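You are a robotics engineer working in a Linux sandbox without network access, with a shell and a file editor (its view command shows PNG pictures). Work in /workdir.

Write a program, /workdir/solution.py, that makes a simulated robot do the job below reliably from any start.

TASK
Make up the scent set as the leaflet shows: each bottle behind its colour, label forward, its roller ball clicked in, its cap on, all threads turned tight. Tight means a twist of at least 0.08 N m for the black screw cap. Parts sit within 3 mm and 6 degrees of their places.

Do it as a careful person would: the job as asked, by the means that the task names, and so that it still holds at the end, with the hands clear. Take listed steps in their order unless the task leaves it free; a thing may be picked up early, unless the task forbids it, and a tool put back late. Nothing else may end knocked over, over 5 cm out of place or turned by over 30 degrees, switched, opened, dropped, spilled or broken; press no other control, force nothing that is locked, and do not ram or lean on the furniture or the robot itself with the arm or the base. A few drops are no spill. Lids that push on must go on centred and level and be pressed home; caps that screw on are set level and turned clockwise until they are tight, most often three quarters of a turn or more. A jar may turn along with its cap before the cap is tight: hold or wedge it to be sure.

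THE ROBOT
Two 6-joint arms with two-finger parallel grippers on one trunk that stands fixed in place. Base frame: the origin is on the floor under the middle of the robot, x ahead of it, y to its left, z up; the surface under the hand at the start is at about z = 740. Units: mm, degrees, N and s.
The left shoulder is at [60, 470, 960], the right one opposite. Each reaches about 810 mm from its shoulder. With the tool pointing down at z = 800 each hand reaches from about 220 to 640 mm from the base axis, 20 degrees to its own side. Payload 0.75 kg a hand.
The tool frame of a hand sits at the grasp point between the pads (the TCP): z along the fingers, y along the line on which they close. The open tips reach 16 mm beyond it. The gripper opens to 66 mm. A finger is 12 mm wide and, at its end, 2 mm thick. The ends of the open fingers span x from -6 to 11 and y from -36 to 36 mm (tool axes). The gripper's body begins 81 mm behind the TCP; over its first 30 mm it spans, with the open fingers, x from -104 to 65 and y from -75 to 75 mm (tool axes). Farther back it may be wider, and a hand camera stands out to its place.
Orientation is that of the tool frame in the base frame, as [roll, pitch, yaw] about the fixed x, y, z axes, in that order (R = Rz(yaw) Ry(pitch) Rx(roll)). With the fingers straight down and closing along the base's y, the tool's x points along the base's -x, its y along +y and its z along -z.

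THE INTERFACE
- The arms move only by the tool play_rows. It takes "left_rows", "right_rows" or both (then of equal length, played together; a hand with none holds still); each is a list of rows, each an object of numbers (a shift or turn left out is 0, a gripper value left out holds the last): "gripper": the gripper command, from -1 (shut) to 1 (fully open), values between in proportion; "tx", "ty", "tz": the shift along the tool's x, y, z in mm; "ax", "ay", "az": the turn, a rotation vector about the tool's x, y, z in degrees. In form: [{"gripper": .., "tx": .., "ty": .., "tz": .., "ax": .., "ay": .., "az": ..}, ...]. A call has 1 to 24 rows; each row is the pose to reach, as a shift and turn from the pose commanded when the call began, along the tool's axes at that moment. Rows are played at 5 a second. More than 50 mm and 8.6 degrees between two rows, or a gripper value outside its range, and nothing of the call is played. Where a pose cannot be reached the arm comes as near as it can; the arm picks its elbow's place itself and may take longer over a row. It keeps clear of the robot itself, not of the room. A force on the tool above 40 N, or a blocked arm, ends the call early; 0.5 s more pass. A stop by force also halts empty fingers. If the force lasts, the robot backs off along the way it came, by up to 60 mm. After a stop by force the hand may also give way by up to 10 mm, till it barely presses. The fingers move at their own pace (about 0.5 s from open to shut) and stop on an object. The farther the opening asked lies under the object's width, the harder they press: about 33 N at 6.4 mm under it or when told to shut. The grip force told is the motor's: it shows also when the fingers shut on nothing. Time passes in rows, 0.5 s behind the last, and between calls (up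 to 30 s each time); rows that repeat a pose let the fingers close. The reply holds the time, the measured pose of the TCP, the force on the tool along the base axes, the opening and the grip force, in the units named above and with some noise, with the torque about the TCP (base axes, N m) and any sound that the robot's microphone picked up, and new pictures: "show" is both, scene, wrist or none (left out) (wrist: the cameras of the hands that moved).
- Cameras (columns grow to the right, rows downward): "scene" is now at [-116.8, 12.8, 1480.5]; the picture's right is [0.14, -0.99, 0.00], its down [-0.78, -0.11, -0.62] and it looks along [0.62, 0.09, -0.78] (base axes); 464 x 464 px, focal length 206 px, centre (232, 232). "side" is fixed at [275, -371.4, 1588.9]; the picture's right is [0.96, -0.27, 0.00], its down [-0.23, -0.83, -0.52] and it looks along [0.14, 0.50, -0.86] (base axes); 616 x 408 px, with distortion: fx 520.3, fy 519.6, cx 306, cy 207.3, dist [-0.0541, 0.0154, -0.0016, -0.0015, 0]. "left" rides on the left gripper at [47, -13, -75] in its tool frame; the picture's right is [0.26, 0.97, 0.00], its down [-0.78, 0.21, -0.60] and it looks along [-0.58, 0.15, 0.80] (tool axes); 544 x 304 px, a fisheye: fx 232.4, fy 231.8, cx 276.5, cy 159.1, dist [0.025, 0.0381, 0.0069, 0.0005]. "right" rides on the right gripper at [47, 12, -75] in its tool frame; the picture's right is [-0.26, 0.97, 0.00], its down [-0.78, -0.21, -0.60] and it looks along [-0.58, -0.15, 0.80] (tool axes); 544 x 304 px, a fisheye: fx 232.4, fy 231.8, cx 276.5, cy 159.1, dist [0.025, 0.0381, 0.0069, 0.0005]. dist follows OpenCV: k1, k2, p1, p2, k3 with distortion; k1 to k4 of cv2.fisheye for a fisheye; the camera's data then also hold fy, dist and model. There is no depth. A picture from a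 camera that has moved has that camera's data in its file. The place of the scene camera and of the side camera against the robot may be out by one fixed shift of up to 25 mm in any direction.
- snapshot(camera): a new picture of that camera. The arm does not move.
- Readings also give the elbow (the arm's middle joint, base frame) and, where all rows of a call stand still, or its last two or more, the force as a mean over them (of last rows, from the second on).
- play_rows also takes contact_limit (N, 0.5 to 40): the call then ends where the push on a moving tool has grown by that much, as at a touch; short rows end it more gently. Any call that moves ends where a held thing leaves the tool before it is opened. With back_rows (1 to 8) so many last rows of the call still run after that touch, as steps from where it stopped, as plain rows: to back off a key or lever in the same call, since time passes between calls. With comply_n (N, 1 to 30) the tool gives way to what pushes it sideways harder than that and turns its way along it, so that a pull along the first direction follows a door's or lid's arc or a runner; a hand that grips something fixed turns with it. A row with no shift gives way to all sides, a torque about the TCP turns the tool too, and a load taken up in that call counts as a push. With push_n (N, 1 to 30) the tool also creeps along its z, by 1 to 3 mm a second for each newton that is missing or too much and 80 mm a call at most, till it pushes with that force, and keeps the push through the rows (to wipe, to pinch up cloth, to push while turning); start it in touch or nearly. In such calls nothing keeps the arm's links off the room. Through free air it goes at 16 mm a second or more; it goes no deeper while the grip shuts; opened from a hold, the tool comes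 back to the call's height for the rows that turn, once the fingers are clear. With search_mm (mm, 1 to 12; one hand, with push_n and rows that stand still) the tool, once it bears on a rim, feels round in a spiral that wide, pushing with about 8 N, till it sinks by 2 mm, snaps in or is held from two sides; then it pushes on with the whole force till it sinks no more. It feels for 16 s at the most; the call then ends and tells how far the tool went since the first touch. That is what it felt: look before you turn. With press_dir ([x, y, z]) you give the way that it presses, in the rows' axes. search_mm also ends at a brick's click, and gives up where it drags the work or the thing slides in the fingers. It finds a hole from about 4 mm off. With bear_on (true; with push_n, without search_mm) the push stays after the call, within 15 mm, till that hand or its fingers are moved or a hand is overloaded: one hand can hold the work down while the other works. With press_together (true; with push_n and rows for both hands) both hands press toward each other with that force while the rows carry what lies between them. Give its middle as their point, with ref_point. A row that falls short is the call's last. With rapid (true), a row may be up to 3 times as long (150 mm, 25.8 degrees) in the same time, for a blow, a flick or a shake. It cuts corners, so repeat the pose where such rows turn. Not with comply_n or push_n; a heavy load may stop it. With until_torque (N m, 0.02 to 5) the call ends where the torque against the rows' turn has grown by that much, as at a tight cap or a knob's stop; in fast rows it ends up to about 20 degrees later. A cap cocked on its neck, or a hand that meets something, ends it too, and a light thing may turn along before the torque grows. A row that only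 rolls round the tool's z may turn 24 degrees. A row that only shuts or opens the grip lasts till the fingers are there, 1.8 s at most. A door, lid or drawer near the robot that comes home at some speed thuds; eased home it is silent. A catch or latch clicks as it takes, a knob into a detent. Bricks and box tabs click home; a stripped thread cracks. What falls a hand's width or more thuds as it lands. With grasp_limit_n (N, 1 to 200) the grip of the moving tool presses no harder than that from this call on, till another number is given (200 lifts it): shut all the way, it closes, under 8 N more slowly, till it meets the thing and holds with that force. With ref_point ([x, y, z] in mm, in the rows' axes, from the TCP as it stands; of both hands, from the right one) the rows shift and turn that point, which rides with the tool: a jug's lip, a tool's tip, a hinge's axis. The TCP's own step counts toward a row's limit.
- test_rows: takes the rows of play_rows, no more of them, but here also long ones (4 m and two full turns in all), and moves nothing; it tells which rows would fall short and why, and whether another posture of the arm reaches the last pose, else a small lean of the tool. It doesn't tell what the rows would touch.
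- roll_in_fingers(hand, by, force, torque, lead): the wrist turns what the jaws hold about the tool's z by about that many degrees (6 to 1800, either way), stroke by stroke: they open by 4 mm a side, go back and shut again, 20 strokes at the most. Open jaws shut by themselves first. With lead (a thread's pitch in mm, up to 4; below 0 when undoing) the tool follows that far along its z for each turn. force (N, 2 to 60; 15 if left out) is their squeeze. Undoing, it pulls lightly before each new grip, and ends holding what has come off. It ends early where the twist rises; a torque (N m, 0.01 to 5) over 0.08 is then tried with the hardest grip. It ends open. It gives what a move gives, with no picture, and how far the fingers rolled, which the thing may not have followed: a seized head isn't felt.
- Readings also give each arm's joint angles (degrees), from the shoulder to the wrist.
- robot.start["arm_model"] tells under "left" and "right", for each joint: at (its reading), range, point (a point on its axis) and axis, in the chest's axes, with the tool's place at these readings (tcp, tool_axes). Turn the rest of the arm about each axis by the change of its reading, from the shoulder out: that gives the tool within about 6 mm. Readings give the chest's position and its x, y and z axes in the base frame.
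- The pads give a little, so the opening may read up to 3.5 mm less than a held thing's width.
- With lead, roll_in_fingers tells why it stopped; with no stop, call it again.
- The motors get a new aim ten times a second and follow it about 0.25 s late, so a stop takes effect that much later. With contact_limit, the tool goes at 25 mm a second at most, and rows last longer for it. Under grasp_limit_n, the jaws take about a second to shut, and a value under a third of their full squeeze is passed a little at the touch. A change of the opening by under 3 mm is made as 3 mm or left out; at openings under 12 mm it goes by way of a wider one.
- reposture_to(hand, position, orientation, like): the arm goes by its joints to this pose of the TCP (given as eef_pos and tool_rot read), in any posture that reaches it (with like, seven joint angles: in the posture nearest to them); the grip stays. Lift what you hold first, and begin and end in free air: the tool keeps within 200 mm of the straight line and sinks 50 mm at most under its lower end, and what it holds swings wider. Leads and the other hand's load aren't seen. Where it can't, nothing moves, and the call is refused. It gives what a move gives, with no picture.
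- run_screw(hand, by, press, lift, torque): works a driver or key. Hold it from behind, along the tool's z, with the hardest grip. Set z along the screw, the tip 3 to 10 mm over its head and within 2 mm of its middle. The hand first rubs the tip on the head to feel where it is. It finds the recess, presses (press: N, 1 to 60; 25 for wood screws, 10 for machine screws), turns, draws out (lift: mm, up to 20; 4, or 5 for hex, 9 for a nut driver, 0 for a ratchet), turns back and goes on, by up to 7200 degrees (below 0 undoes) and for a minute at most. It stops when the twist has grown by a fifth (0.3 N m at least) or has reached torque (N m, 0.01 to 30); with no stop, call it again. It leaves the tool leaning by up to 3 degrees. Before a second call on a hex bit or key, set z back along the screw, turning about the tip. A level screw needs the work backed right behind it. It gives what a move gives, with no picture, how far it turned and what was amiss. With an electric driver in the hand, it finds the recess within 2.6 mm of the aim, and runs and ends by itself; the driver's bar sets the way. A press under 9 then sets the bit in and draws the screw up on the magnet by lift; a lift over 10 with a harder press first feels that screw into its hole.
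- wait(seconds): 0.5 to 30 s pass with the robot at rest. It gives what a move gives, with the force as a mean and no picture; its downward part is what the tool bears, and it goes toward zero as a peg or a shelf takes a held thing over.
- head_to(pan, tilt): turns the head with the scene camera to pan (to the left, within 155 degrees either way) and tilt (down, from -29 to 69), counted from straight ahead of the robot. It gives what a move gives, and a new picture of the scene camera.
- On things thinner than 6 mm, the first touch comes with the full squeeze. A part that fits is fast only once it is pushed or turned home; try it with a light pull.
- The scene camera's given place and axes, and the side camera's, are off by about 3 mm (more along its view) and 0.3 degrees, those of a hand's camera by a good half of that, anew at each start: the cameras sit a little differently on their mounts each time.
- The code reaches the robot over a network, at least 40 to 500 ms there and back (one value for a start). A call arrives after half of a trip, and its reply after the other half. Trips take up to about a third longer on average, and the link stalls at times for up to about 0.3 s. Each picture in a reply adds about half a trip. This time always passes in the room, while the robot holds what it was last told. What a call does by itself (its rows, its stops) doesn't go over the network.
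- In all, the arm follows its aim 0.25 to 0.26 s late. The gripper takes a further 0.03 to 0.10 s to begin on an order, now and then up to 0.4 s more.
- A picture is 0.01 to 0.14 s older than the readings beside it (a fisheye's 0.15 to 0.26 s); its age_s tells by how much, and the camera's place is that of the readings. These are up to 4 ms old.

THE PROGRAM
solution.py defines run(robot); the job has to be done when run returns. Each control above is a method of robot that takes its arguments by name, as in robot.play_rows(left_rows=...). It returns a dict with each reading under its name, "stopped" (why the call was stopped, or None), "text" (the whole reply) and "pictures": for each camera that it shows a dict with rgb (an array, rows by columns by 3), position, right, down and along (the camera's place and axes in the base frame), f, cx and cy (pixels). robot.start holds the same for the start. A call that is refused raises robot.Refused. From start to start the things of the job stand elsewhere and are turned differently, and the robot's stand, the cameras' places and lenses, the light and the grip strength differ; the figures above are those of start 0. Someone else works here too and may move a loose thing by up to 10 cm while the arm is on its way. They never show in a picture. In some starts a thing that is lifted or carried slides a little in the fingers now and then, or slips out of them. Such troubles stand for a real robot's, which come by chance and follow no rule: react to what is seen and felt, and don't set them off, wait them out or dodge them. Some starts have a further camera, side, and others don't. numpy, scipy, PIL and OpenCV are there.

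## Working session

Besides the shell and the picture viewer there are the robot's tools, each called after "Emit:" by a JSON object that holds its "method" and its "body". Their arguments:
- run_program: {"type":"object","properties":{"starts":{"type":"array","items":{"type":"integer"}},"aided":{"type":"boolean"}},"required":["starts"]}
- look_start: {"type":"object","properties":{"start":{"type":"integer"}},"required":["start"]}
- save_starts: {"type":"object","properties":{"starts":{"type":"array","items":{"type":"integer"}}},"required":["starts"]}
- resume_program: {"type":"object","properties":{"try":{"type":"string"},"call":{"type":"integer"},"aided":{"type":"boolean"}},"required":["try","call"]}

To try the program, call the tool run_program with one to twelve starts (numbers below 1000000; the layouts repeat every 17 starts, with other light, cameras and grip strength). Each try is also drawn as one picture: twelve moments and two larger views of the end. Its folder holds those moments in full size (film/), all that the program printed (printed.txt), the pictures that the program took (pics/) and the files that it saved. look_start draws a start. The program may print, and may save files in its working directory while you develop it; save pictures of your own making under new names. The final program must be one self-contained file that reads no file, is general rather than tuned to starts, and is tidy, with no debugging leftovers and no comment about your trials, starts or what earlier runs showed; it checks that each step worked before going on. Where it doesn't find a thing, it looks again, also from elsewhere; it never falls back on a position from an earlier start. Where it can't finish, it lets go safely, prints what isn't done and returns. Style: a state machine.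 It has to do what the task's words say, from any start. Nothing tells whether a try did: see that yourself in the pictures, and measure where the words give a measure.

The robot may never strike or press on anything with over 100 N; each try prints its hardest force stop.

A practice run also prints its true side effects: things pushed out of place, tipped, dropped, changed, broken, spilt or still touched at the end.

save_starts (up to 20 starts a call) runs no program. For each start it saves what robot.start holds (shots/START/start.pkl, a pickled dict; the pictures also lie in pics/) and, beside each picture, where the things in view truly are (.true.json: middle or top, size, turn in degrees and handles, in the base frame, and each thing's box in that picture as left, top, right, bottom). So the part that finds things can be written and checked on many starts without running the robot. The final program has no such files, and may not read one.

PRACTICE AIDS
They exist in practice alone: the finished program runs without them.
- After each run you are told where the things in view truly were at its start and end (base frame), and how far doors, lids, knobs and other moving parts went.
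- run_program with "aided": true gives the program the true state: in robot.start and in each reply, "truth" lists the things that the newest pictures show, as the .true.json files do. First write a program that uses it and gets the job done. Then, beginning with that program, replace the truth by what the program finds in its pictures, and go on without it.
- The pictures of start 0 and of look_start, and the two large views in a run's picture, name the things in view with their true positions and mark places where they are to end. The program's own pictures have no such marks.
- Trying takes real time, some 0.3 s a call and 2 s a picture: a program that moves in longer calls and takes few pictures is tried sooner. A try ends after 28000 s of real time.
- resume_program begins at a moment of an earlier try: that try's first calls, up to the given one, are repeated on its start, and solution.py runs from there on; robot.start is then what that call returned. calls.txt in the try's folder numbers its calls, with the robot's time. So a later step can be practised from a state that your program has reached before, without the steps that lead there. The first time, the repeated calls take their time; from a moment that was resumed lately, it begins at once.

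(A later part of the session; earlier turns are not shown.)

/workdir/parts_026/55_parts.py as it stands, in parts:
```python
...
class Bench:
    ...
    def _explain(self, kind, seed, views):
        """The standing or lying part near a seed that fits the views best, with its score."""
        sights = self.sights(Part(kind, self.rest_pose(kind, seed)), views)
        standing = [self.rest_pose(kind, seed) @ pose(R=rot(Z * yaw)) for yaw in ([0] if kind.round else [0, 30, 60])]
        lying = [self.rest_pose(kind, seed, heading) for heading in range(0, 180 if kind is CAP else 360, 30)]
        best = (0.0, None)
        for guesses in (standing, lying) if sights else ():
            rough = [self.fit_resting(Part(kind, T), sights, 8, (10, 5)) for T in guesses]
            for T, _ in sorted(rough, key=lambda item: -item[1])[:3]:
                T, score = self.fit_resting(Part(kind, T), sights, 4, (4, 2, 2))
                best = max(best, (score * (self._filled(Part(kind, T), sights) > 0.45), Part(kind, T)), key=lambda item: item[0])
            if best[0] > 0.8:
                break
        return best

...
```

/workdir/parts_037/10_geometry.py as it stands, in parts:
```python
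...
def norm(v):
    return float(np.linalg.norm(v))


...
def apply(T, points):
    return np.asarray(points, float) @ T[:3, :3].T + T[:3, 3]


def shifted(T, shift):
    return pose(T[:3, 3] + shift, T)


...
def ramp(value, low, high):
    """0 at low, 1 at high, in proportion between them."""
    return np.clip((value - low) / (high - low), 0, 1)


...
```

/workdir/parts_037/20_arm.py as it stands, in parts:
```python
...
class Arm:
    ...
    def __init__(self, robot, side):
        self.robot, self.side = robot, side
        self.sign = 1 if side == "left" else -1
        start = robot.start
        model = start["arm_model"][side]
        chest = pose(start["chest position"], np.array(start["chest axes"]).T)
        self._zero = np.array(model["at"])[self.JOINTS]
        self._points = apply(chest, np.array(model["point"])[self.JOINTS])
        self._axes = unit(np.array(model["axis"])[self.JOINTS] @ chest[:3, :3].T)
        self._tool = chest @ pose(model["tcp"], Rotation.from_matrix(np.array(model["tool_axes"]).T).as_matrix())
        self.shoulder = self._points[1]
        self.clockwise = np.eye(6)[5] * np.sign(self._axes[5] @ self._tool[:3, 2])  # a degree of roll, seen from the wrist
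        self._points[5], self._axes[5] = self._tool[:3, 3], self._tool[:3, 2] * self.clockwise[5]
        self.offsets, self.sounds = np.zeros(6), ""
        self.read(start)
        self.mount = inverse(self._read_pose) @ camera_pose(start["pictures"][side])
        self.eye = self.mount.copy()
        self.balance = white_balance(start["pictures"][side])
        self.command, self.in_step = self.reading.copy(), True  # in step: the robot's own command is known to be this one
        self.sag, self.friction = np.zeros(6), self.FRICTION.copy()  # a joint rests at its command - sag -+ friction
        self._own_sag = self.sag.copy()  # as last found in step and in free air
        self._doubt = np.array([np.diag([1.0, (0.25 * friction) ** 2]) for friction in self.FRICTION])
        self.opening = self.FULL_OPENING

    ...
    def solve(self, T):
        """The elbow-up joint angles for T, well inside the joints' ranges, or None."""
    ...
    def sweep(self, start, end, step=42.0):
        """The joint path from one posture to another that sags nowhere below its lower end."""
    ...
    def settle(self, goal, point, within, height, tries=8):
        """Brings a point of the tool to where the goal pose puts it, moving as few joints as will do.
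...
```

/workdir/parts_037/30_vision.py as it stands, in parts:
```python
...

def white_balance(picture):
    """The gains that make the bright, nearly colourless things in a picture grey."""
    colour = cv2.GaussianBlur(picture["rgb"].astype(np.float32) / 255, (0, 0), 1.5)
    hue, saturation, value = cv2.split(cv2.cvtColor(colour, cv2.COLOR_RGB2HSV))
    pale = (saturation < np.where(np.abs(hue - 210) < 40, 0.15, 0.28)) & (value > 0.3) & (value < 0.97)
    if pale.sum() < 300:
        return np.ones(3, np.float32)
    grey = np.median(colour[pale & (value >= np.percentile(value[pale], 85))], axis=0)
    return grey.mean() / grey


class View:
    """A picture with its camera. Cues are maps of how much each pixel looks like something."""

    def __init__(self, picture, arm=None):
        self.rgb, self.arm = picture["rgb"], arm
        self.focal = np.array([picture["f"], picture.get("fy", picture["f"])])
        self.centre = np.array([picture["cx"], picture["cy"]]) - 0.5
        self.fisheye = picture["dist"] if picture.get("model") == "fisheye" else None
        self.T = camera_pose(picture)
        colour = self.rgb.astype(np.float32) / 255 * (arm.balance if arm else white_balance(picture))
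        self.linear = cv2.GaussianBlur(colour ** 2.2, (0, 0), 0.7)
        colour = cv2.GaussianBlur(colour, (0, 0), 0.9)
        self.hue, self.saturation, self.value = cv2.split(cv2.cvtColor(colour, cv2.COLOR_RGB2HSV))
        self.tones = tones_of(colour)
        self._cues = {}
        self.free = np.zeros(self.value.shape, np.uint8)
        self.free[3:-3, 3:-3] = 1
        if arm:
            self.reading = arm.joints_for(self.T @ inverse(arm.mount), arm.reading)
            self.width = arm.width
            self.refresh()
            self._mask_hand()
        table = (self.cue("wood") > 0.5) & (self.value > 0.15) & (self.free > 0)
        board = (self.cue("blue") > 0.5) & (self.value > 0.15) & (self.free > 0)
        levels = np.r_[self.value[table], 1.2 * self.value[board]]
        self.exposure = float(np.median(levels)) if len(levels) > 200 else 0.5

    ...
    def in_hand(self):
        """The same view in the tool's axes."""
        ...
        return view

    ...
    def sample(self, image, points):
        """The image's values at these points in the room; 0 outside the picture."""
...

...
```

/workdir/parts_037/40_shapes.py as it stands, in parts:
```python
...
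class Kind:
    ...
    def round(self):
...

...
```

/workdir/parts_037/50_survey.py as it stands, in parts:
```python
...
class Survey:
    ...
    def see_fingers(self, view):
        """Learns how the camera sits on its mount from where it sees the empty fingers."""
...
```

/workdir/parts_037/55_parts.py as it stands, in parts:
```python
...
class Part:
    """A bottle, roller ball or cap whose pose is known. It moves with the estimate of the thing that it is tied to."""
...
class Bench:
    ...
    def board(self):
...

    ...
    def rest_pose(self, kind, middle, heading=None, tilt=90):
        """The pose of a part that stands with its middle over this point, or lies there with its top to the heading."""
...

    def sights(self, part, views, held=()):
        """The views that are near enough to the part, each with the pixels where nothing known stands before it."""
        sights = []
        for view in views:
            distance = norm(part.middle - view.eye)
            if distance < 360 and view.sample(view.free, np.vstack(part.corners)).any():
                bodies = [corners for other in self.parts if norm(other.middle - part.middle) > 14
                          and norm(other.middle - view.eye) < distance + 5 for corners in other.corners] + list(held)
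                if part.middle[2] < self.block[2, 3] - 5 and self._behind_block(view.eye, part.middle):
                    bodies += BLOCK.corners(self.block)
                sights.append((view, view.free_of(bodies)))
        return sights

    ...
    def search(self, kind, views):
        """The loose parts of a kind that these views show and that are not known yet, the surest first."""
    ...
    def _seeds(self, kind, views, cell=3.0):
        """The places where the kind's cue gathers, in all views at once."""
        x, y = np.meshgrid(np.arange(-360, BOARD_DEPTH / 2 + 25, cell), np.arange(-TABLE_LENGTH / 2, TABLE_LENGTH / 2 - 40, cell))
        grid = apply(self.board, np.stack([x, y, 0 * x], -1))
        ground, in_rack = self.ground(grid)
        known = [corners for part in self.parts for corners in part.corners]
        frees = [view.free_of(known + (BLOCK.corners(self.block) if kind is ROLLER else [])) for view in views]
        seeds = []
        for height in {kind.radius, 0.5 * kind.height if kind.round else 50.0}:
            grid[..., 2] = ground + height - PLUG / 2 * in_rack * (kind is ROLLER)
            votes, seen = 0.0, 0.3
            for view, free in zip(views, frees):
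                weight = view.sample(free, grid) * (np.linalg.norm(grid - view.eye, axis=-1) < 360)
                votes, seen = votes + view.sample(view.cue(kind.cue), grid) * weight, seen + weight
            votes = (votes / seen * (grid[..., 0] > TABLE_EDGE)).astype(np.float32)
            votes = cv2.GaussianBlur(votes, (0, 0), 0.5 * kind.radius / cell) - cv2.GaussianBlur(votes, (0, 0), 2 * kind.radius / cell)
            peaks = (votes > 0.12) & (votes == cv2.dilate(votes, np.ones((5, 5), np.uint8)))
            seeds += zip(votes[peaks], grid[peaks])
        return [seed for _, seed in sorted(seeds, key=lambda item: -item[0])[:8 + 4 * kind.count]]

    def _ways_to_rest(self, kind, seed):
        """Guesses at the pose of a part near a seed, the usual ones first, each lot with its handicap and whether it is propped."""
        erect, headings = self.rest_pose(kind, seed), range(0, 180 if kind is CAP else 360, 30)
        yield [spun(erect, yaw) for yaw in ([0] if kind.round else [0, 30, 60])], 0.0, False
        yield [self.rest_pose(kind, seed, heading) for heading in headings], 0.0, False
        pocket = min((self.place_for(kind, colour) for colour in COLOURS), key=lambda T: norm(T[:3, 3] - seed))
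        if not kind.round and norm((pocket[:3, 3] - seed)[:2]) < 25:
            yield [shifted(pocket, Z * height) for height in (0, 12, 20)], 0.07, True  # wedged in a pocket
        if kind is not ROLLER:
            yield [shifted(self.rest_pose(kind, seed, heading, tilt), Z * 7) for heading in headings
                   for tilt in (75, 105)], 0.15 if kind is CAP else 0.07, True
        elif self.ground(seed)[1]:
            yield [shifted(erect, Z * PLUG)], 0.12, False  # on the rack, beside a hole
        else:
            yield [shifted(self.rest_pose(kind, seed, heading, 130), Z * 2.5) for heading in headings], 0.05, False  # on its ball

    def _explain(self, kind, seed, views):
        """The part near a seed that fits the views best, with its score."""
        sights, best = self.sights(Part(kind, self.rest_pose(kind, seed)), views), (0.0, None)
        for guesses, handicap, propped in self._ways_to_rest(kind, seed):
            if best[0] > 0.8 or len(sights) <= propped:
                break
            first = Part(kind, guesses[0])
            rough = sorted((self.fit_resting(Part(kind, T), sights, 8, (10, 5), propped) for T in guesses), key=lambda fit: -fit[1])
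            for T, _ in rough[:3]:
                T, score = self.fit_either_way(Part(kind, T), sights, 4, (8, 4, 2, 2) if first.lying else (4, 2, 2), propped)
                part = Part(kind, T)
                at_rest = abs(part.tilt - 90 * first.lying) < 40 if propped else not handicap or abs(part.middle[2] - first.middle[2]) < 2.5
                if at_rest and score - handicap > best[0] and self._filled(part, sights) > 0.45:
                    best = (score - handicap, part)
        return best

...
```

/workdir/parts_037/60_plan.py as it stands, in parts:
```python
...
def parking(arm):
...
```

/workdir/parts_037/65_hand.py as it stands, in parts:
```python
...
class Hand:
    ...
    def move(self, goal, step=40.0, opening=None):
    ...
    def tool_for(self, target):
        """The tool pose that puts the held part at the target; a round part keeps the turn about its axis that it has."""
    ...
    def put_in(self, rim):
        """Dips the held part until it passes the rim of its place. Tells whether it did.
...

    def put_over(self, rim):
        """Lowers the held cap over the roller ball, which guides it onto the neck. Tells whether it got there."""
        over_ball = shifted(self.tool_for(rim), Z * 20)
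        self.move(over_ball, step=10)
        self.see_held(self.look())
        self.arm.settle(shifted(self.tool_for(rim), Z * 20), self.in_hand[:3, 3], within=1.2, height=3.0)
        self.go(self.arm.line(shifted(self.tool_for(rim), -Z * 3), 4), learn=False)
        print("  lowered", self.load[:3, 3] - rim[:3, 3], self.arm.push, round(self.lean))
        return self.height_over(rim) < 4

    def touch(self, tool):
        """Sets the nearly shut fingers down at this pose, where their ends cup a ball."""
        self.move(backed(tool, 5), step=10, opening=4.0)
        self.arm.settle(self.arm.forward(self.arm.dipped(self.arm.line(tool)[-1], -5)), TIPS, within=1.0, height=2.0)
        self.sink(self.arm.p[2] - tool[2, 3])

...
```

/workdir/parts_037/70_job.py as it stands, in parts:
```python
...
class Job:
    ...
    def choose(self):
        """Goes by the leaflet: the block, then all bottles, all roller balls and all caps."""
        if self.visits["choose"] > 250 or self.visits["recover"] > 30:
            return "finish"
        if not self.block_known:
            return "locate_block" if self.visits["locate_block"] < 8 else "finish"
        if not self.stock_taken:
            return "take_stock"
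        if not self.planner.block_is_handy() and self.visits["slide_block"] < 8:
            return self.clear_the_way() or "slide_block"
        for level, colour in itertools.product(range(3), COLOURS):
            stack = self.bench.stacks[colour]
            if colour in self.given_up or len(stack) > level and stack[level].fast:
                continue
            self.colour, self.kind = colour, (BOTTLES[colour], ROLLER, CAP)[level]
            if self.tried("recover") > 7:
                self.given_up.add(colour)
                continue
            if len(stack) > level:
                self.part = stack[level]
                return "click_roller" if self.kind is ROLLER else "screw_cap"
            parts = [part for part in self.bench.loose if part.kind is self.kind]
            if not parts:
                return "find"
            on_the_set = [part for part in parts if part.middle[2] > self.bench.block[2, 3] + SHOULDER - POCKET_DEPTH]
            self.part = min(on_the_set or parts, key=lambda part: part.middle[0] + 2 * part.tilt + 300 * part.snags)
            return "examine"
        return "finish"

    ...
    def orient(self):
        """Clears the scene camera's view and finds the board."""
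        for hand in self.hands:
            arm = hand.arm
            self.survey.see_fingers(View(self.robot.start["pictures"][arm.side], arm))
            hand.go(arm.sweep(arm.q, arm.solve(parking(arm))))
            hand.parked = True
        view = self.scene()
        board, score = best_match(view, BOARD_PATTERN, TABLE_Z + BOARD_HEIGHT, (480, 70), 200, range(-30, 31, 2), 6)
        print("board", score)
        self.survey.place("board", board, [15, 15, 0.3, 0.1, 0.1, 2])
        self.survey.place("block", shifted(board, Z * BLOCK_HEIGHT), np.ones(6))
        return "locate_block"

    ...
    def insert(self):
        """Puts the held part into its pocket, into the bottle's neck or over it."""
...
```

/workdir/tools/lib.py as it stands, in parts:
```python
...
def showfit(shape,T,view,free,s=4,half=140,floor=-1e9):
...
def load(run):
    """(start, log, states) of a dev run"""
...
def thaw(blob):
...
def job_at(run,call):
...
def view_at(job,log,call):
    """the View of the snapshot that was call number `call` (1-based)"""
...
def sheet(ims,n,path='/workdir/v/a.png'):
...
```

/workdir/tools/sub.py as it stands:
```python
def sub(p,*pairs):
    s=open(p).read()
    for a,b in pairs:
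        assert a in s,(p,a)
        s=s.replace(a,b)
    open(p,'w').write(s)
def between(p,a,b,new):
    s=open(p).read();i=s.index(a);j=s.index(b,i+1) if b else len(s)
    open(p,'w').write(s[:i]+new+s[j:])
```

```bash
cd /workdir && rm -rf runs/038_* && python3 - <<'E'
import sys; sys.path.insert(0,'tools')
from sub import *
between('parts/65_hand.py','    def put_over(self, rim):','    def touch(self, tool):','''    def put_over(self, rim):
        """Centres the held cap over the roller ball, and dips it until it passes the neck's rim. Tells whether it did."""
        self.move(shifted(self.tool_for(rim), Z * 20), step=10)
        self.arm.settle(shifted(self.tool_for(rim), Z * 20), self.in_hand[:3, 3], within=1.5, height=3.0)
        return self.put_in(rim)

''')
sub('parts/55_parts.py',
('''        for height in {kind.radius, 0.5 * kind.height if kind.round else 50.0}:''','''        for height in (8.0, 12.0) if kind is ROLLER else (14.0, 50.0):'''),
('''        erect, headings = self.rest_pose(kind, seed), range(0, 180 if kind is CAP else 360, 30)
''','''        erect, headings = self.rest_pose(kind, seed), range(0, 180 if kind is CAP else 360, 30)
        if kind is CAP and sum(norm((part.middle - seed)[:2]) < 40 for part in self.placed if not part.kind.round) > 1:
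            lift = Z * (SHOULDER - POCKET_DEPTH)
            yield [shifted(self.rest_pose(kind, seed, heading), lift) for heading in headings], 0.05, False  # on two shoulders
'''),
('''        sights, best = self.sights(Part(kind, self.rest_pose(kind, seed)), views), (0.0, None)
        for guesses, handicap, propped in self._ways_to_rest(kind, seed):
            if best[0] > 0.8 or len(sights) <= propped:
                break
            first = Part(kind, guesses[0])
''','''        best = (0.0, None)
        for guesses, handicap, propped in self._ways_to_rest(kind, seed):
            first = Part(kind, guesses[0])
            sights = self.sights(first, views) if best[0] < 0.8 else []
            if len(sights) <= propped:
                break
'''))
E
grep -n "put_over" -A6 parts/65_hand.py; cat tools/t_search.py; tools/o.sh 037_start243 461 530 | head -20
```

```text
182:    def put_over(self, rim):
183-        """Centres the held cap over the roller ball, and dips it until it passes the neck's rim. Tells whether it did."""
184-        self.move(shifted(self.tool_for(rim), Z * 20), step=10)
185-        self.arm.settle(shifted(self.tool_for(rim), Z * 20), self.in_hand[:3, 3], within=1.5, height=3.0)
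186-        return self.put_in(rim)
187-
188-    def touch(self, tool):
# every triple of views of every find state: what search gives beside the truth
import sys; sys.path.insert(0,'/workdir/tools')
import lib
from lib import *
for d in sorted(sum([glob.glob(f'/workdir/runs/{r}*') for r in sys.argv[1:]],[])):
    run=os.path.basename(d);st,log,S=load(run);count=Counter()
    for (a,n,blob),(b,_,_) in zip(S,S[1:]):
        if n!='find': continue
        job=thaw(blob);count[job.kind.name]+=1
        if count[job.kind.name]>int(os.environ.get('N',2)): continue
        calls=[c for c in range(a+1,b+1) if log[c-1][0]=='snapshot']
        calls=calls[len(calls)%3:]
        for i in range(0,min(len(calls),int(os.environ.get('M',6))),3):
            views=[view_at(job,log,c) for c in calls[i:i+3]];t=time.time()
            found=job.bench.search(job.kind,views)
            word=job.kind.name.split()[0]
            tr={tuple(t['centre']):t for c in calls[i:i+3] for t in log[c-1][2].get('truth',[]) if word in t['name'] and 'centre' in t and t['name'].split()[-1]!='rack'}
            tr=[t for t in tr.values() if not any(p.kind is job.kind and norm((p.middle-t['centre'])[:2])<12 for p in job.bench.parts)]
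            sc=[round(job.bench.fit_resting(p,job.bench.sights(p,views),1,(2,))[1],2) for p in found]
            print(run[4:],calls[i],job.kind.name,'%.1fs'%(time.time()-t),'|',[(p.middle.round().tolist(),round(p.tilt),round(heading_of(p.T[:3,2])),float(s)) for p,s in zip(found,sc)],'| true',[(t['centre'],t.get('tilt')) for t in tr][:2])
[463] block 0.79 [-0.16 0.16 0.5 0. 0. -0.18]
[463] stack cap 0.05 [ 0.58 -0.08 19.52]
[465] block 0.94 [ 1.15 -1.1 0.12 -0. -0. -0.14]
[465] stack cap 0.08 [ 0.05 0.04 12.95]
[465] cocked 0.2
[528] Trouble in find: no cap is to be seen
[528] == recover orange t=1164
[529] == choose orange t=1167
[529] == find orange t=1167
```

```bash
cd /workdir && N=3 M=9 python3 tools/t_search.py 037_start243 | cut -c1-170; Q=1 FULL=1 python3 tools/pics.py 037_start243 460 463 465
```

```text
start243 465 cap 1.9s | [] | true [([269.0, -76.0, 824.0], 95)]
start243 472 cap 2.0s | [] | true [([269.0, -76.0, 824.0], 95)]
start243 479 cap 1.5s | [([272.0, -79.0, 823.0], 90, 83, 0.67), ([247.0, -72.0, 785.0], 90, 84, 0.56)] | true [([269.0, -76.0, 824.0], 95)]
start243 532 cap 0.9s | [] | true [([269.0, -76.0, 824.0], 95)]
start243 539 cap 1.1s | [] | true [([269.0, -76.0, 824.0], 95)]
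start243 546 cap 1.5s | [] | true [([269.0, -76.0, 824.0], 95)]
start243 615 cap 1.0s | [] | true [([269.0, -76.0, 824.0], 95)]
start243 622 cap 1.0s | [([175.0, -130.0, 753.0], 90, 90, 0.72)] | true [([269.0, -76.0, 824.0], 95)]
start243 629 cap 1.5s | [([271.0, -78.0, 822.0], 90, 88, 0.76), ([403.0, -107.0, 752.0], 90, 91, 0.64)] | true [([269.0, -76.0, 824.0], 95)]
```

View /workdir/v/a.png

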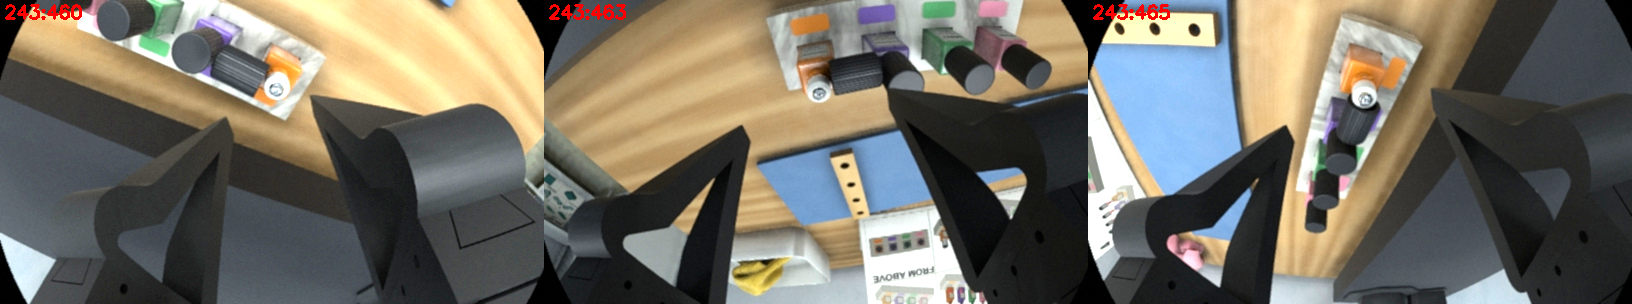

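```bash
cd /workdir && cat > /tmp/c.py <<'E'
import sys; sys.path.insert(0,'/workdir/tools')
from lib import *
job,log=job_at('037_start243',460)
cs=[c for c in range(461,500) if log[c-1][0]=='snapshot'];print(cs)
ims=[]
for tri in (cs[:2],cs[2:5],cs[5:8]):
    V=[view_at(job,log,c) for c in tri]
    seeds=job.bench._seeds(CAP,V);print(tri,len(seeds),[(i,s.round().tolist()) for i,s in enumerate(seeds) if norm((s-[270,-77,0])[:2])<25])
    s,p=job.bench._explain(CAP,np.array([270,-77,824.]),V);print(s,p and p.middle,[q.middle for q in job.bench.search(CAP,V)])
    if p: ims+=[showfit(CAP.shape,p.T,v,f,3,110) for v,f in job.bench.sights(p,V)]
sheet(ims,8)
E
python3 /tmp/c.py
```

```text
[463, 465, 468, 470, 472, 475, 477, 479, 482, 484, 486, 489, 491, 493, 496]
[463, 465] 24 [(0, [271.0, -78.0, 823.0]), (5, [283.0, -78.0, 787.0])]
0.5994845360824742 [270.71 -78.52 821.57] [array([270.69, -78.44, 821.6 ])]
[468, 470, 472] 24 [(0, [268.0, -75.0, 823.0]), (2, [292.0, -78.0, 787.0])]
0.4857142857142857 [270.95 -77.16 821.49] []
[475, 477, 479] 24 [(0, [271.0, -78.0, 823.0]), (7, [247.0, -79.0, 787.0]), (12, [289.0, -78.0, 787.0])]
0.5922764227642277 [271.09 -78.28 822.22] [array([271.04, -78.25, 822.31]), array([ 401.94, -112.15,  752.67])]
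```

View /workdir/v/a.png

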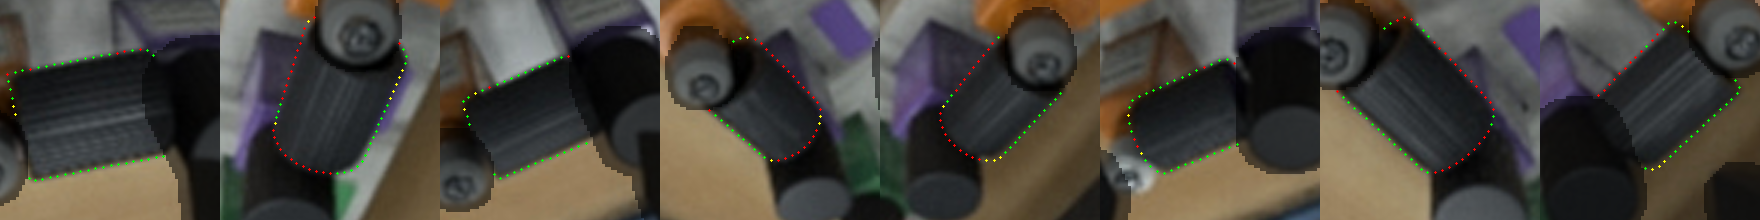

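```bash
cd /workdir && python3 - <<'E'
import sys; sys.path.insert(0,'tools')
from sub import *
sub('parts/55_parts.py',
('''for heading in headings], 0.05, False  # on two shoulders''','''for heading in headings], 0.0, False  # on two shoulders'''),
('''        """The views that are near enough to the part, each with the pixels where nothing known stands before it."""''',
 '''        """The views that are near enough to the part, each with the pixels where nothing known hides its outline."""'''),
('''                bodies = [corners for other in self.parts if norm(other.middle - part.middle) > 14
                          and norm(other.middle - view.eye) < distance + 5 for corners in other.corners] + list(held)
''','''                others = [other for other in self.parts if norm(other.middle - part.middle) > 14
                          and (norm(other.middle - view.eye) < distance + 5 or other.kind is part.kind is CAP)]
                bodies = [corners for other in others for corners in other.corners] + list(held)
'''))
E
python3 /tmp/c.py | cut -c1-150 | grep ^0
cat > tools/mk_starts.py <<'E'
import pickle,glob,os
out=pickle.load(open('/workdir/v/starts.pkl','rb')) if os.path.exists('/workdir/v/starts.pkl') else {}
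for n in range(17): out[n]=pickle.load(open(f'/workdir/shots/{n}/start.pkl','rb'))['pictures']
for d in glob.glob('/workdir/shots/*'):
    out[int(os.path.basename(d))]=pickle.load(open(d+'/start.pkl','rb'))['pictures']
for d in glob.glob('/workdir/runs/*/log.pkl'):
    n=int(d.split('start')[1].split('/')[0])
    if n not in out:
        st=pickle.load(open(d,'rb'))[0]
        if st['time']<1: out[n]=st['pictures']
pickle.dump(out,open('/workdir/v/starts.pkl','wb'));print(len(out))
E
python3 tools/mk_starts.py; cat > /tmp/d.py <<'E'
import sys; sys.path.insert(0,'/workdir/tools')
from lib import *
S=pickle.load(open('/workdir/v/starts.pkl','rb'));cols=[]
for cam in ('left','right','scene'):
    rows=[]
    for n,P in sorted(S.items()):
        c=cv2.GaussianBlur(P[cam]['rgb'].astype(np.float32)/255,(0,0),1.5).reshape(-1,3);c=c[(c.max(1)>0.2)&(c.max(1)<0.97)]
        w=np.log((c[:,0]+.01)/(c[:,2]+.01));h=np.histogram(w,500,(-1.5,1.5))[0];h=np.sqrt(h/h.max())
        im=np.repeat((h[None,:,None]*255*np.ones(3)).astype(np.uint8),11,0).copy()
        b=white_balance(P[cam]);x=int((np.log(b[2]/b[0])+1.5)/3*500);im[:5,x-1:x+2]=(0,0,255);cv2.putText(im,str(n),(0,9),0,.35,(0,255,255))
        rows.append(im)
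    cols.append(np.vstack(rows))
cv2.imwrite('/workdir/v/a.png',np.hstack(cols))
E
python3 /tmp/d.py
```

```text
0.7625 [270.69 -78.45 821.59] [array([270.63, -78.33, 821.73])]
0.675 [270.76 -76.99 821.68] [array([270.85, -76.95, 821.53])]
0.6972477064220184 [271.1  -78.28 822.23] [array([271.08, -78.3 , 822.25]), array([ 401.94, -112.15,  752.67])]
59
```

View /workdir/v/a.png

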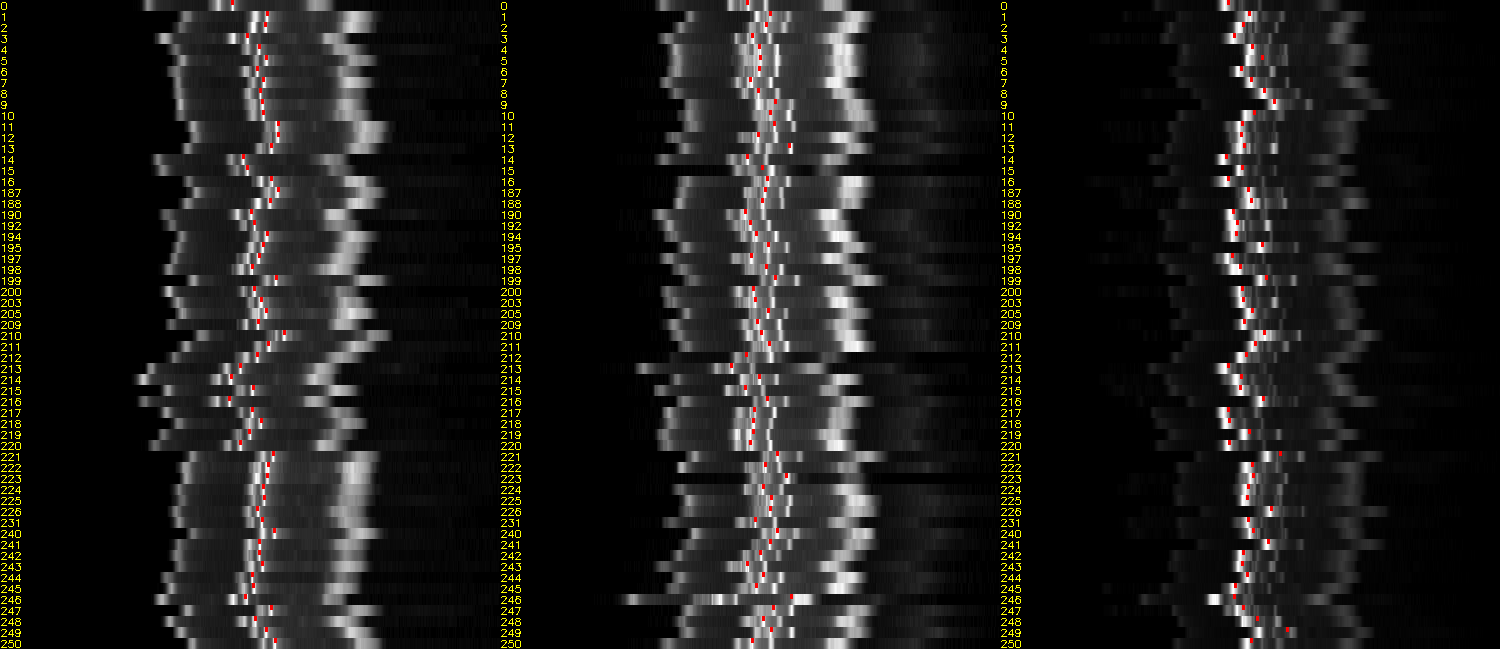

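```bash
cd /workdir && python3 - <<'E'
import sys; sys.path.insert(0,'tools')
from sub import *
between('parts/30_vision.py','def white_balance(picture):','class View:','''def white_balance(picture):
    """The gains that make the colourless things in a picture grey. They lie midway between the blue board and the wood."""
    colour = cv2.GaussianBlur(picture["rgb"].astype(np.float32) / 255, (0, 0), 1.5).reshape(-1, 3)
    colour = colour[(colour.max(1) > 0.2) & (colour.max(1) < 0.97)]
    warmth, greenness = np.array([[1, 0, -1], [-0.5, 1, -0.5]]) @ np.log(colour + 0.01).T
    cast = max(np.arange(-0.4, 0.41, 0.02), key=lambda cast: sum(
        np.log(100 + np.sum(ramp(np.abs(warmth - cast - usual), 0.12, 0))) for usual in (-0.5, 0, 0.52)))
    pale = colour[(np.abs(warmth - cast) < 0.07) & (np.abs(greenness) < 0.15)]
    if len(pale) < 300:
        return np.exp(np.float32([-cast / 2, 0, cast / 2]))
    grey = np.median(pale[pale.max(1) >= np.percentile(pale.max(1), 85)], axis=0)
    return grey.mean() / grey


''')
sub('parts/20_arm.py',('''        self.balance = white_balance(start["pictures"][side])
''','''        self.balance = np.ones(3, np.float32)  # the gains of its camera's colours
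'''))
sub('parts/70_job.py',('''        """Clears the scene camera's view and finds the board."""''','''        """Clears the scene camera's view, gets to know the hands' cameras and finds the board."""'''),
('''            self.survey.see_fingers(View(self.robot.start["pictures"][arm.side], arm))
            hand.go(arm.sweep(arm.q, arm.solve(parking(arm))))
            hand.parked = True
''','''            hand.go(arm.sweep(arm.q, arm.solve(parking(arm))))
            picture = self.robot.snapshot(camera=arm.side)["pictures"][arm.side]
            hand.parked, arm.balance = True, white_balance(picture)
            self.survey.see_fingers(View(picture, arm))
'''))
E
cat > /tmp/e.py <<'E'
import sys; sys.path.insert(0,'/workdir/tools')
from lib import *
E=[]
for d in sorted(glob.glob('/workdir/runs/03[127]_*')):
    st,log=pickle.load(open(d+'/log.pkl','rb'));S=pickle.load(open(d+'/states.pkl','rb'))
    a,_,blob=[s for s in S if s[1]=='take_stock'][0];job=thaw(blob);log=log[:a]
    for k,kw,r in log:
        for p in (r.get('pictures') or {}).values(): p['rgb']=cv2.imdecode(p['rgb'],1)[...,::-1]
    for c in range(1,a+1):
        k,kw,r=log[c-1]
        if k!='snapshot' or kw['camera']=='scene': continue
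        v=view_at(job,log,c);P=apply(job.bench.block,[[x,y,0] for x in (-55,0,55) for y in range(-25,26,5)])
        m=v.sample(v.free,P)>0;g=np.median(v.sample(v.rgb.astype(np.float32),P)[m],0)
        b=white_balance(r['pictures'][kw['camera']]);l=np.log(g*b)
        if g.max()<245: E.append((l[0]-l[2],l[1]-l[0]/2-l[2]/2,np.log(g[0]/g[2]),np.log(g[1]/np.sqrt(g[0]*g[2])),g.max()/255,v.exposure,int(d[-3:]),c))
E=np.array(E);print(len(E));print(np.percentile(E[:,:6],[0,2,50,98,100],axis=0));print(E[E[:,6]==246])
E
python3 /tmp/e.py; python3 /tmp/d.py; cat tools/t_stock.py
```

```text
174
[[-0.02 -0.01 -0.19 -0.01  0.52  0.39]
 [-0.01 -0.01 -0.13 -0.    0.53  0.4 ]
 [ 0.    0.    0.07  0.02  0.7   0.53]
 [ 0.02  0.01  0.18  0.04  0.91  0.68]
 [ 0.03  0.02  0.23  0.04  0.95  0.77]]
[[ -0.     0.    -0.03  -0.01   0.71   0.54 246.     6.  ]
 [ -0.01   0.    -0.03  -0.     0.58   0.43 246.     8.  ]
 [ -0.01  -0.01  -0.03  -0.01   0.69   0.58 246.    10.  ]
 [ -0.     0.    -0.18   0.01   0.73   0.76 246.    13.  ]
 [ -0.     0.    -0.18   0.01   0.74   0.77 246.    15.  ]
 [ -0.01   0.    -0.19   0.01   0.7    0.7  246.    17.  ]]
# take_stock replayed: the number of parts that search finds, with no cut at the count
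import sys; sys.path.insert(0,'/workdir/tools')
import lib
from lib import *
lib.print=lambda *a:None
for d in sorted(sum([glob.glob(f'/workdir/runs/{r}*') for r in sys.argv[1:]],[])):
    run=os.path.basename(d);st,log,S=load(run);t=time.time()
    (a,n,blob),(b,_,after)=[(s,e) for s,e in zip(S,S[1:]) if s[1]=='take_stock'][0]
    job,old=thaw(blob),thaw(after);calls=[c for c in range(a+1,b+1) if log[c-1][0]=='snapshot'];out=[]
    for side in dict.fromkeys(log[c-1][1]['camera'] for c in calls):
        views=[view_at(job,log,c) for c in calls if log[c-1][1]['camera']==side]
        for v in views: job.survey.update(v,'board',BLOCK.corners(job.bench.block))
        for kind in BOTTLES.values() if side=='left' else (CAP,ROLLER):
            F=job.bench.search(kind,views)
            job.take_note(kind,views)
            out.append(f"{kind.name[:3]}{len(F)}"+''.join(f" NEW{p.middle.round()}t{p.tilt:.0f}" for p in F if not any(o.kind is kind and norm(o.middle-p.middle)<5 and abs(o.tilt-p.tilt)%180<5 or o.kind is CAP is kind and norm(o.middle-p.middle)<5 for o in old.bench.loose)))
    print(run,len(old.bench.loose),len(job.bench.loose),*out,'%.0fs'%(time.time()-t))
```

View /workdir/v/a.png

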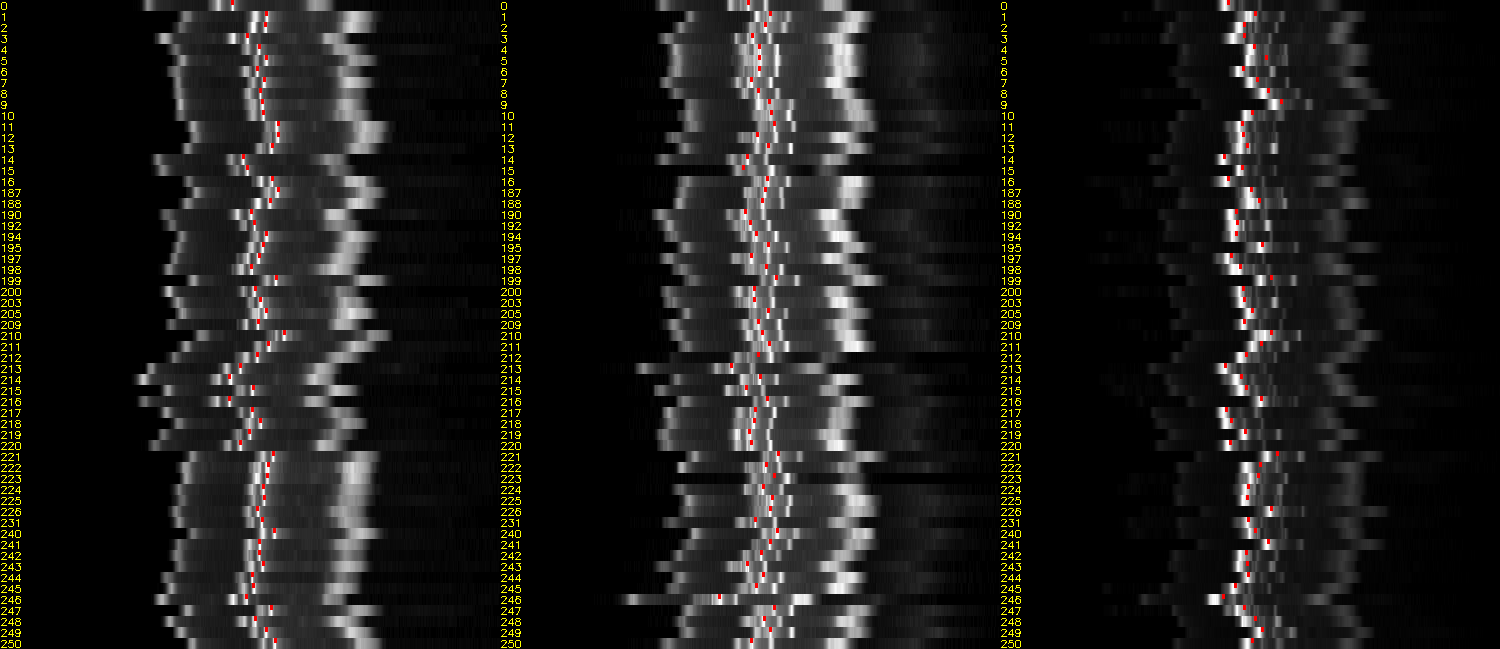

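```bash
cd /workdir && python3 - <<'E'
import sys; sys.path.insert(0,'tools')
from sub import *
sub('parts/30_vision.py',('def white_balance(picture):','def white_balance(rgb):'),('cv2.GaussianBlur(picture["rgb"].astype(np.float32) / 255, (0, 0), 1.5).reshape','cv2.GaussianBlur(rgb.astype(np.float32) / 255, (0, 0), 1.5).reshape'),('else white_balance(picture))','else white_balance(self.rgb))'))
sub('parts/70_job.py',('True, white_balance(picture)','True, white_balance(picture["rgb"])'),
('''                    if not self.stock_taken:
''','''                    if not self.stock_taken:
                        arm.balance = white_balance(view.rgb)
'''))
from lib import *
S=pickle.load(open('/workdir/v/starts.pkl','rb'))
L=sorted((View(P[c]).exposure,n,c) for n,P in S.items() for c in ('left','right'));print([(round(e,2),n,c[0]) for e,n,c in L[:4]+L[-4:]])
sheet([S[n]['right']['rgb'][...,::-1] for n in (15,212,223)]+[S[n][c]['rgb'][...,::-1] for _,n,c in L[:3]+L[-3:]],3)
E
```

```text
[(0.38, 2, 'l'), (0.4, 210, 'l'), (0.41, 214, 'l'), (0.41, 249, 'l'), (0.66, 192, 'r'), (0.7, 197, 'r'), (0.72, 1, 'r'), (0.76, 9, 'r')]
```

View /workdir/v/a.png

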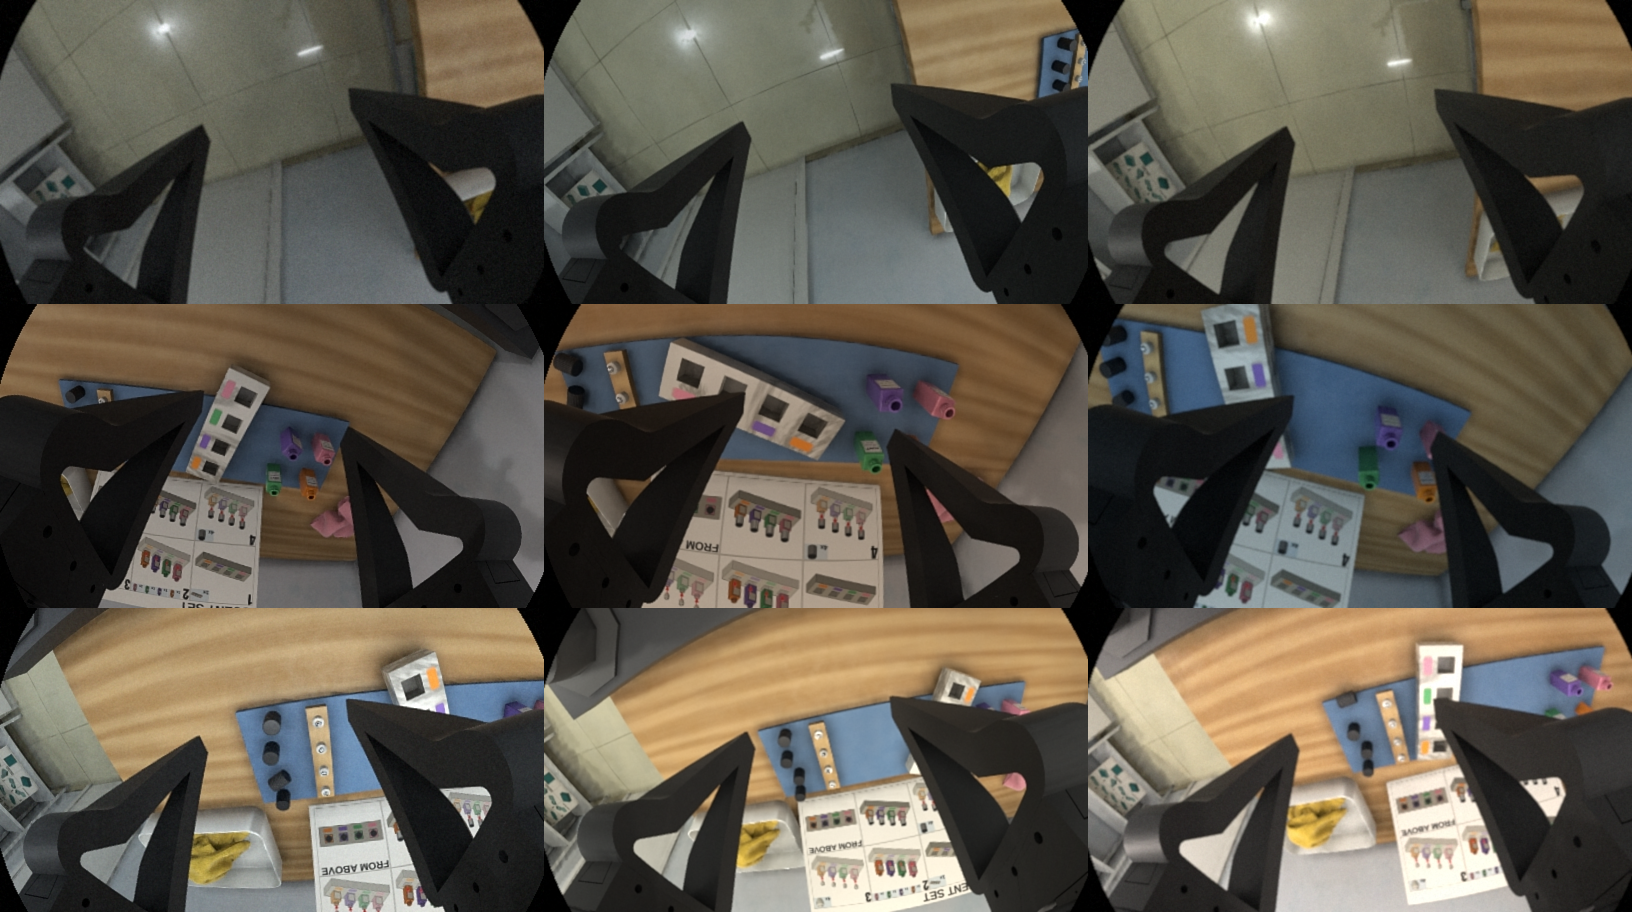

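Emit:
{"method": "save_starts", "body": {"starts": [300,301,302,303,304,305,306,307,308,309,310,311,312,313,314,315,316,317,318,319]}}

```text
shots/300: start.pkl, pics/000_scene.true.json, pics/000_right.true.json, pics/000_left.true.json, pics/000_side.true.json
shots/301: start.pkl, pics/000_scene.true.json, pics/000_right.true.json, pics/000_left.true.json, pics/000_side.true.json
shots/302: start.pkl, pics/000_scene.true.json, pics/000_right.true.json, pics/000_left.true.json, pics/000_side.true.json
shots/303: start.pkl, pics/000_scene.true.json, pics/000_right.true.json, pics/000_left.true.json, pics/000_side.true.json
shots/304: start.pkl, pics/000_scene.true.json, pics/000_right.true.json, pics/000_left.true.json, pics/000_side.true.json
shots/305: start.pkl, pics/000_scene.true.json, pics/000_right.true.json, pics/000_left.true.json, pics/000_side.true.json
shots/306: start.pkl, pics/000_scene.true.json, pics/000_right.true.json, pics/000_left.true.json, pics/000_side.true.json
shots/307: start.pkl, pics/000_scene.true.json, pics/000_right.true.json, pics/000_left.true.json, pics/000_side.true.json
shots/308: start.pkl, pics/000_scene.true.json, pics/000_right.true.json, pics/000_left.true.json, pics/000_side.true.json
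shots/309: start.pkl, pics/000_scene.true.json, pics/000_right.true.json, pics/000_left.true.json, pics/000_side.true.json
shots/310: start.pkl, pics/000_scene.true.json, pics/000_right.true.json, pics/000_left.true.json, pics/000_side.true.json
shots/311: start.pkl, pics/000_scene.true.json, pics/000_right.true.json, pics/000_left.true.json, pics/000_side.true.json
shots/312: start.pkl, pics/000_scene.true.json, pics/000_right.true.json, pics/000_left.true.json, pics/000_side.true.json
shots/313: start.pkl, pics/000_scene.true.json, pics/000_right.true.json, pics/000_left.true.json, pics/000_side.true.json
shots/314: start.pkl, pics/000_scene.true.json, pics/000_right.true.json, pics/000_left.true.json, pics/000_side.true.json
shots/315: start.pkl, pics/000_scene.true.json, pics/000_right.true.json, pics/000_left.true.json, pics/000_side.true.json
shots/316: start.pkl, pics/000_scene.true.json, pics/000_right.true.json, pics/000_left.true.json, pics/000_side.true.json
shots/317: start.pkl, pics/000_scene.true.json, pics/000_right.true.json, pics/000_left.true.json, pics/000_side.true.json
shots/318: start.pkl, pics/000_scene.true.json, pics/000_right.true.json, pics/000_left.true.json, pics/000_side.true.json
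shots/319: start.pkl, pics/000_scene.true.json, pics/000_right.true.json, pics/000_left.true.json, pics/000_side.true.json
```

Emit:
{"method": "save_starts", "body": {"starts": [320,321,322,323,324,325,326,327,328,329,330,331,332,333,334,335,336,337,338,339]}}

```text
shots/320: start.pkl, pics/000_scene.true.json, pics/000_right.true.json, pics/000_left.true.json, pics/000_side.true.json
shots/321: start.pkl, pics/000_scene.true.json, pics/000_right.true.json, pics/000_left.true.json, pics/000_side.true.json
shots/322: start.pkl, pics/000_scene.true.json, pics/000_right.true.json, pics/000_left.true.json, pics/000_side.true.json
shots/323: start.pkl, pics/000_scene.true.json, pics/000_right.true.json, pics/000_left.true.json, pics/000_side.true.json
shots/324: start.pkl, pics/000_scene.true.json, pics/000_right.true.json, pics/000_left.true.json, pics/000_side.true.json
shots/325: start.pkl, pics/000_scene.true.json, pics/000_right.true.json, pics/000_left.true.json, pics/000_side.true.json
shots/326: start.pkl, pics/000_scene.true.json, pics/000_right.true.json, pics/000_left.true.json, pics/000_side.true.json
shots/327: start.pkl, pics/000_scene.true.json, pics/000_right.true.json, pics/000_left.true.json, pics/000_side.true.json
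shots/328: start.pkl, pics/000_scene.true.json, pics/000_right.true.json, pics/000_left.true.json, pics/000_side.true.json
shots/329: start.pkl, pics/000_scene.true.json, pics/000_right.true.json, pics/000_left.true.json, pics/000_side.true.json
shots/330: start.pkl, pics/000_scene.true.json, pics/000_right.true.json, pics/000_left.true.json, pics/000_side.true.json
shots/331: start.pkl, pics/000_scene.true.json, pics/000_right.true.json, pics/000_left.true.json, pics/000_side.true.json
shots/332: start.pkl, pics/000_scene.true.json, pics/000_right.true.json, pics/000_left.true.json, pics/000_side.true.json
shots/333: start.pkl, pics/000_scene.true.json, pics/000_right.true.json, pics/000_left.true.json, pics/000_side.true.json
shots/334: start.pkl, pics/000_scene.true.json, pics/000_right.true.json, pics/000_left.true.json, pics/000_side.true.json
shots/335: start.pkl, pics/000_scene.true.json, pics/000_right.true.json, pics/000_left.true.json, pics/000_side.true.json
shots/336: start.pkl, pics/000_scene.true.json, pics/000_right.true.json, pics/000_left.true.json, pics/000_side.true.json
shots/337: start.pkl, pics/000_scene.true.json, pics/000_right.true.json, pics/000_left.true.json, pics/000_side.true.json
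shots/338: start.pkl, pics/000_scene.true.json, pics/000_right.true.json, pics/000_left.true.json, pics/000_side.true.json
shots/339: start.pkl, pics/000_scene.true.json, pics/000_right.true.json, pics/000_left.true.json, pics/000_side.true.json
```

Emit:
{"method": "save_starts", "body": {"starts": [340,341,342,343,344,345,346,347,348,349,350,351,352,353,354,355,356,357,358,359]}}

```text
shots/340: start.pkl, pics/000_scene.true.json, pics/000_right.true.json, pics/000_left.true.json, pics/000_side.true.json
shots/341: start.pkl, pics/000_scene.true.json, pics/000_right.true.json, pics/000_left.true.json, pics/000_side.true.json
shots/342: start.pkl, pics/000_scene.true.json, pics/000_right.true.json, pics/000_left.true.json, pics/000_side.true.json
shots/343: start.pkl, pics/000_scene.true.json, pics/000_right.true.json, pics/000_left.true.json, pics/000_side.true.json
shots/344: start.pkl, pics/000_scene.true.json, pics/000_right.true.json, pics/000_left.true.json, pics/000_side.true.json
shots/345: start.pkl, pics/000_scene.true.json, pics/000_right.true.json, pics/000_left.true.json, pics/000_side.true.json
shots/346: start.pkl, pics/000_scene.true.json, pics/000_right.true.json, pics/000_left.true.json, pics/000_side.true.json
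shots/347: start.pkl, pics/000_scene.true.json, pics/000_right.true.json, pics/000_left.true.json, pics/000_side.true.json
shots/348: start.pkl, pics/000_scene.true.json, pics/000_right.true.json, pics/000_left.true.json, pics/000_side.true.json
shots/349: start.pkl, pics/000_scene.true.json, pics/000_right.true.json, pics/000_left.true.json, pics/000_side.true.json
shots/350: start.pkl, pics/000_scene.true.json, pics/000_right.true.json, pics/000_left.true.json, pics/000_side.true.json
shots/351: start.pkl, pics/000_scene.true.json, pics/000_right.true.json, pics/000_left.true.json, pics/000_side.true.json
shots/352: start.pkl, pics/000_scene.true.json, pics/000_right.true.json, pics/000_left.true.json, pics/000_side.true.json
shots/353: start.pkl, pics/000_scene.true.json, pics/000_right.true.json, pics/000_left.true.json, pics/000_side.true.json
shots/354: start.pkl, pics/000_scene.true.json, pics/000_right.true.json, pics/000_left.true.json, pics/000_side.true.json
shots/355: start.pkl, pics/000_scene.true.json, pics/000_right.true.json, pics/000_left.true.json, pics/000_side.true.json
shots/356: start.pkl, pics/000_scene.true.json, pics/000_right.true.json, pics/000_left.true.json, pics/000_side.true.json
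shots/357: start.pkl, pics/000_scene.true.json, pics/000_right.true.json, pics/000_left.true.json, pics/000_side.true.json
shots/358: start.pkl, pics/000_scene.true.json, pics/000_right.true.json, pics/000_left.true.json, pics/000_side.true.json
shots/359: start.pkl, pics/000_scene.true.json, pics/000_right.true.json, pics/000_left.true.json, pics/000_side.true.json
```

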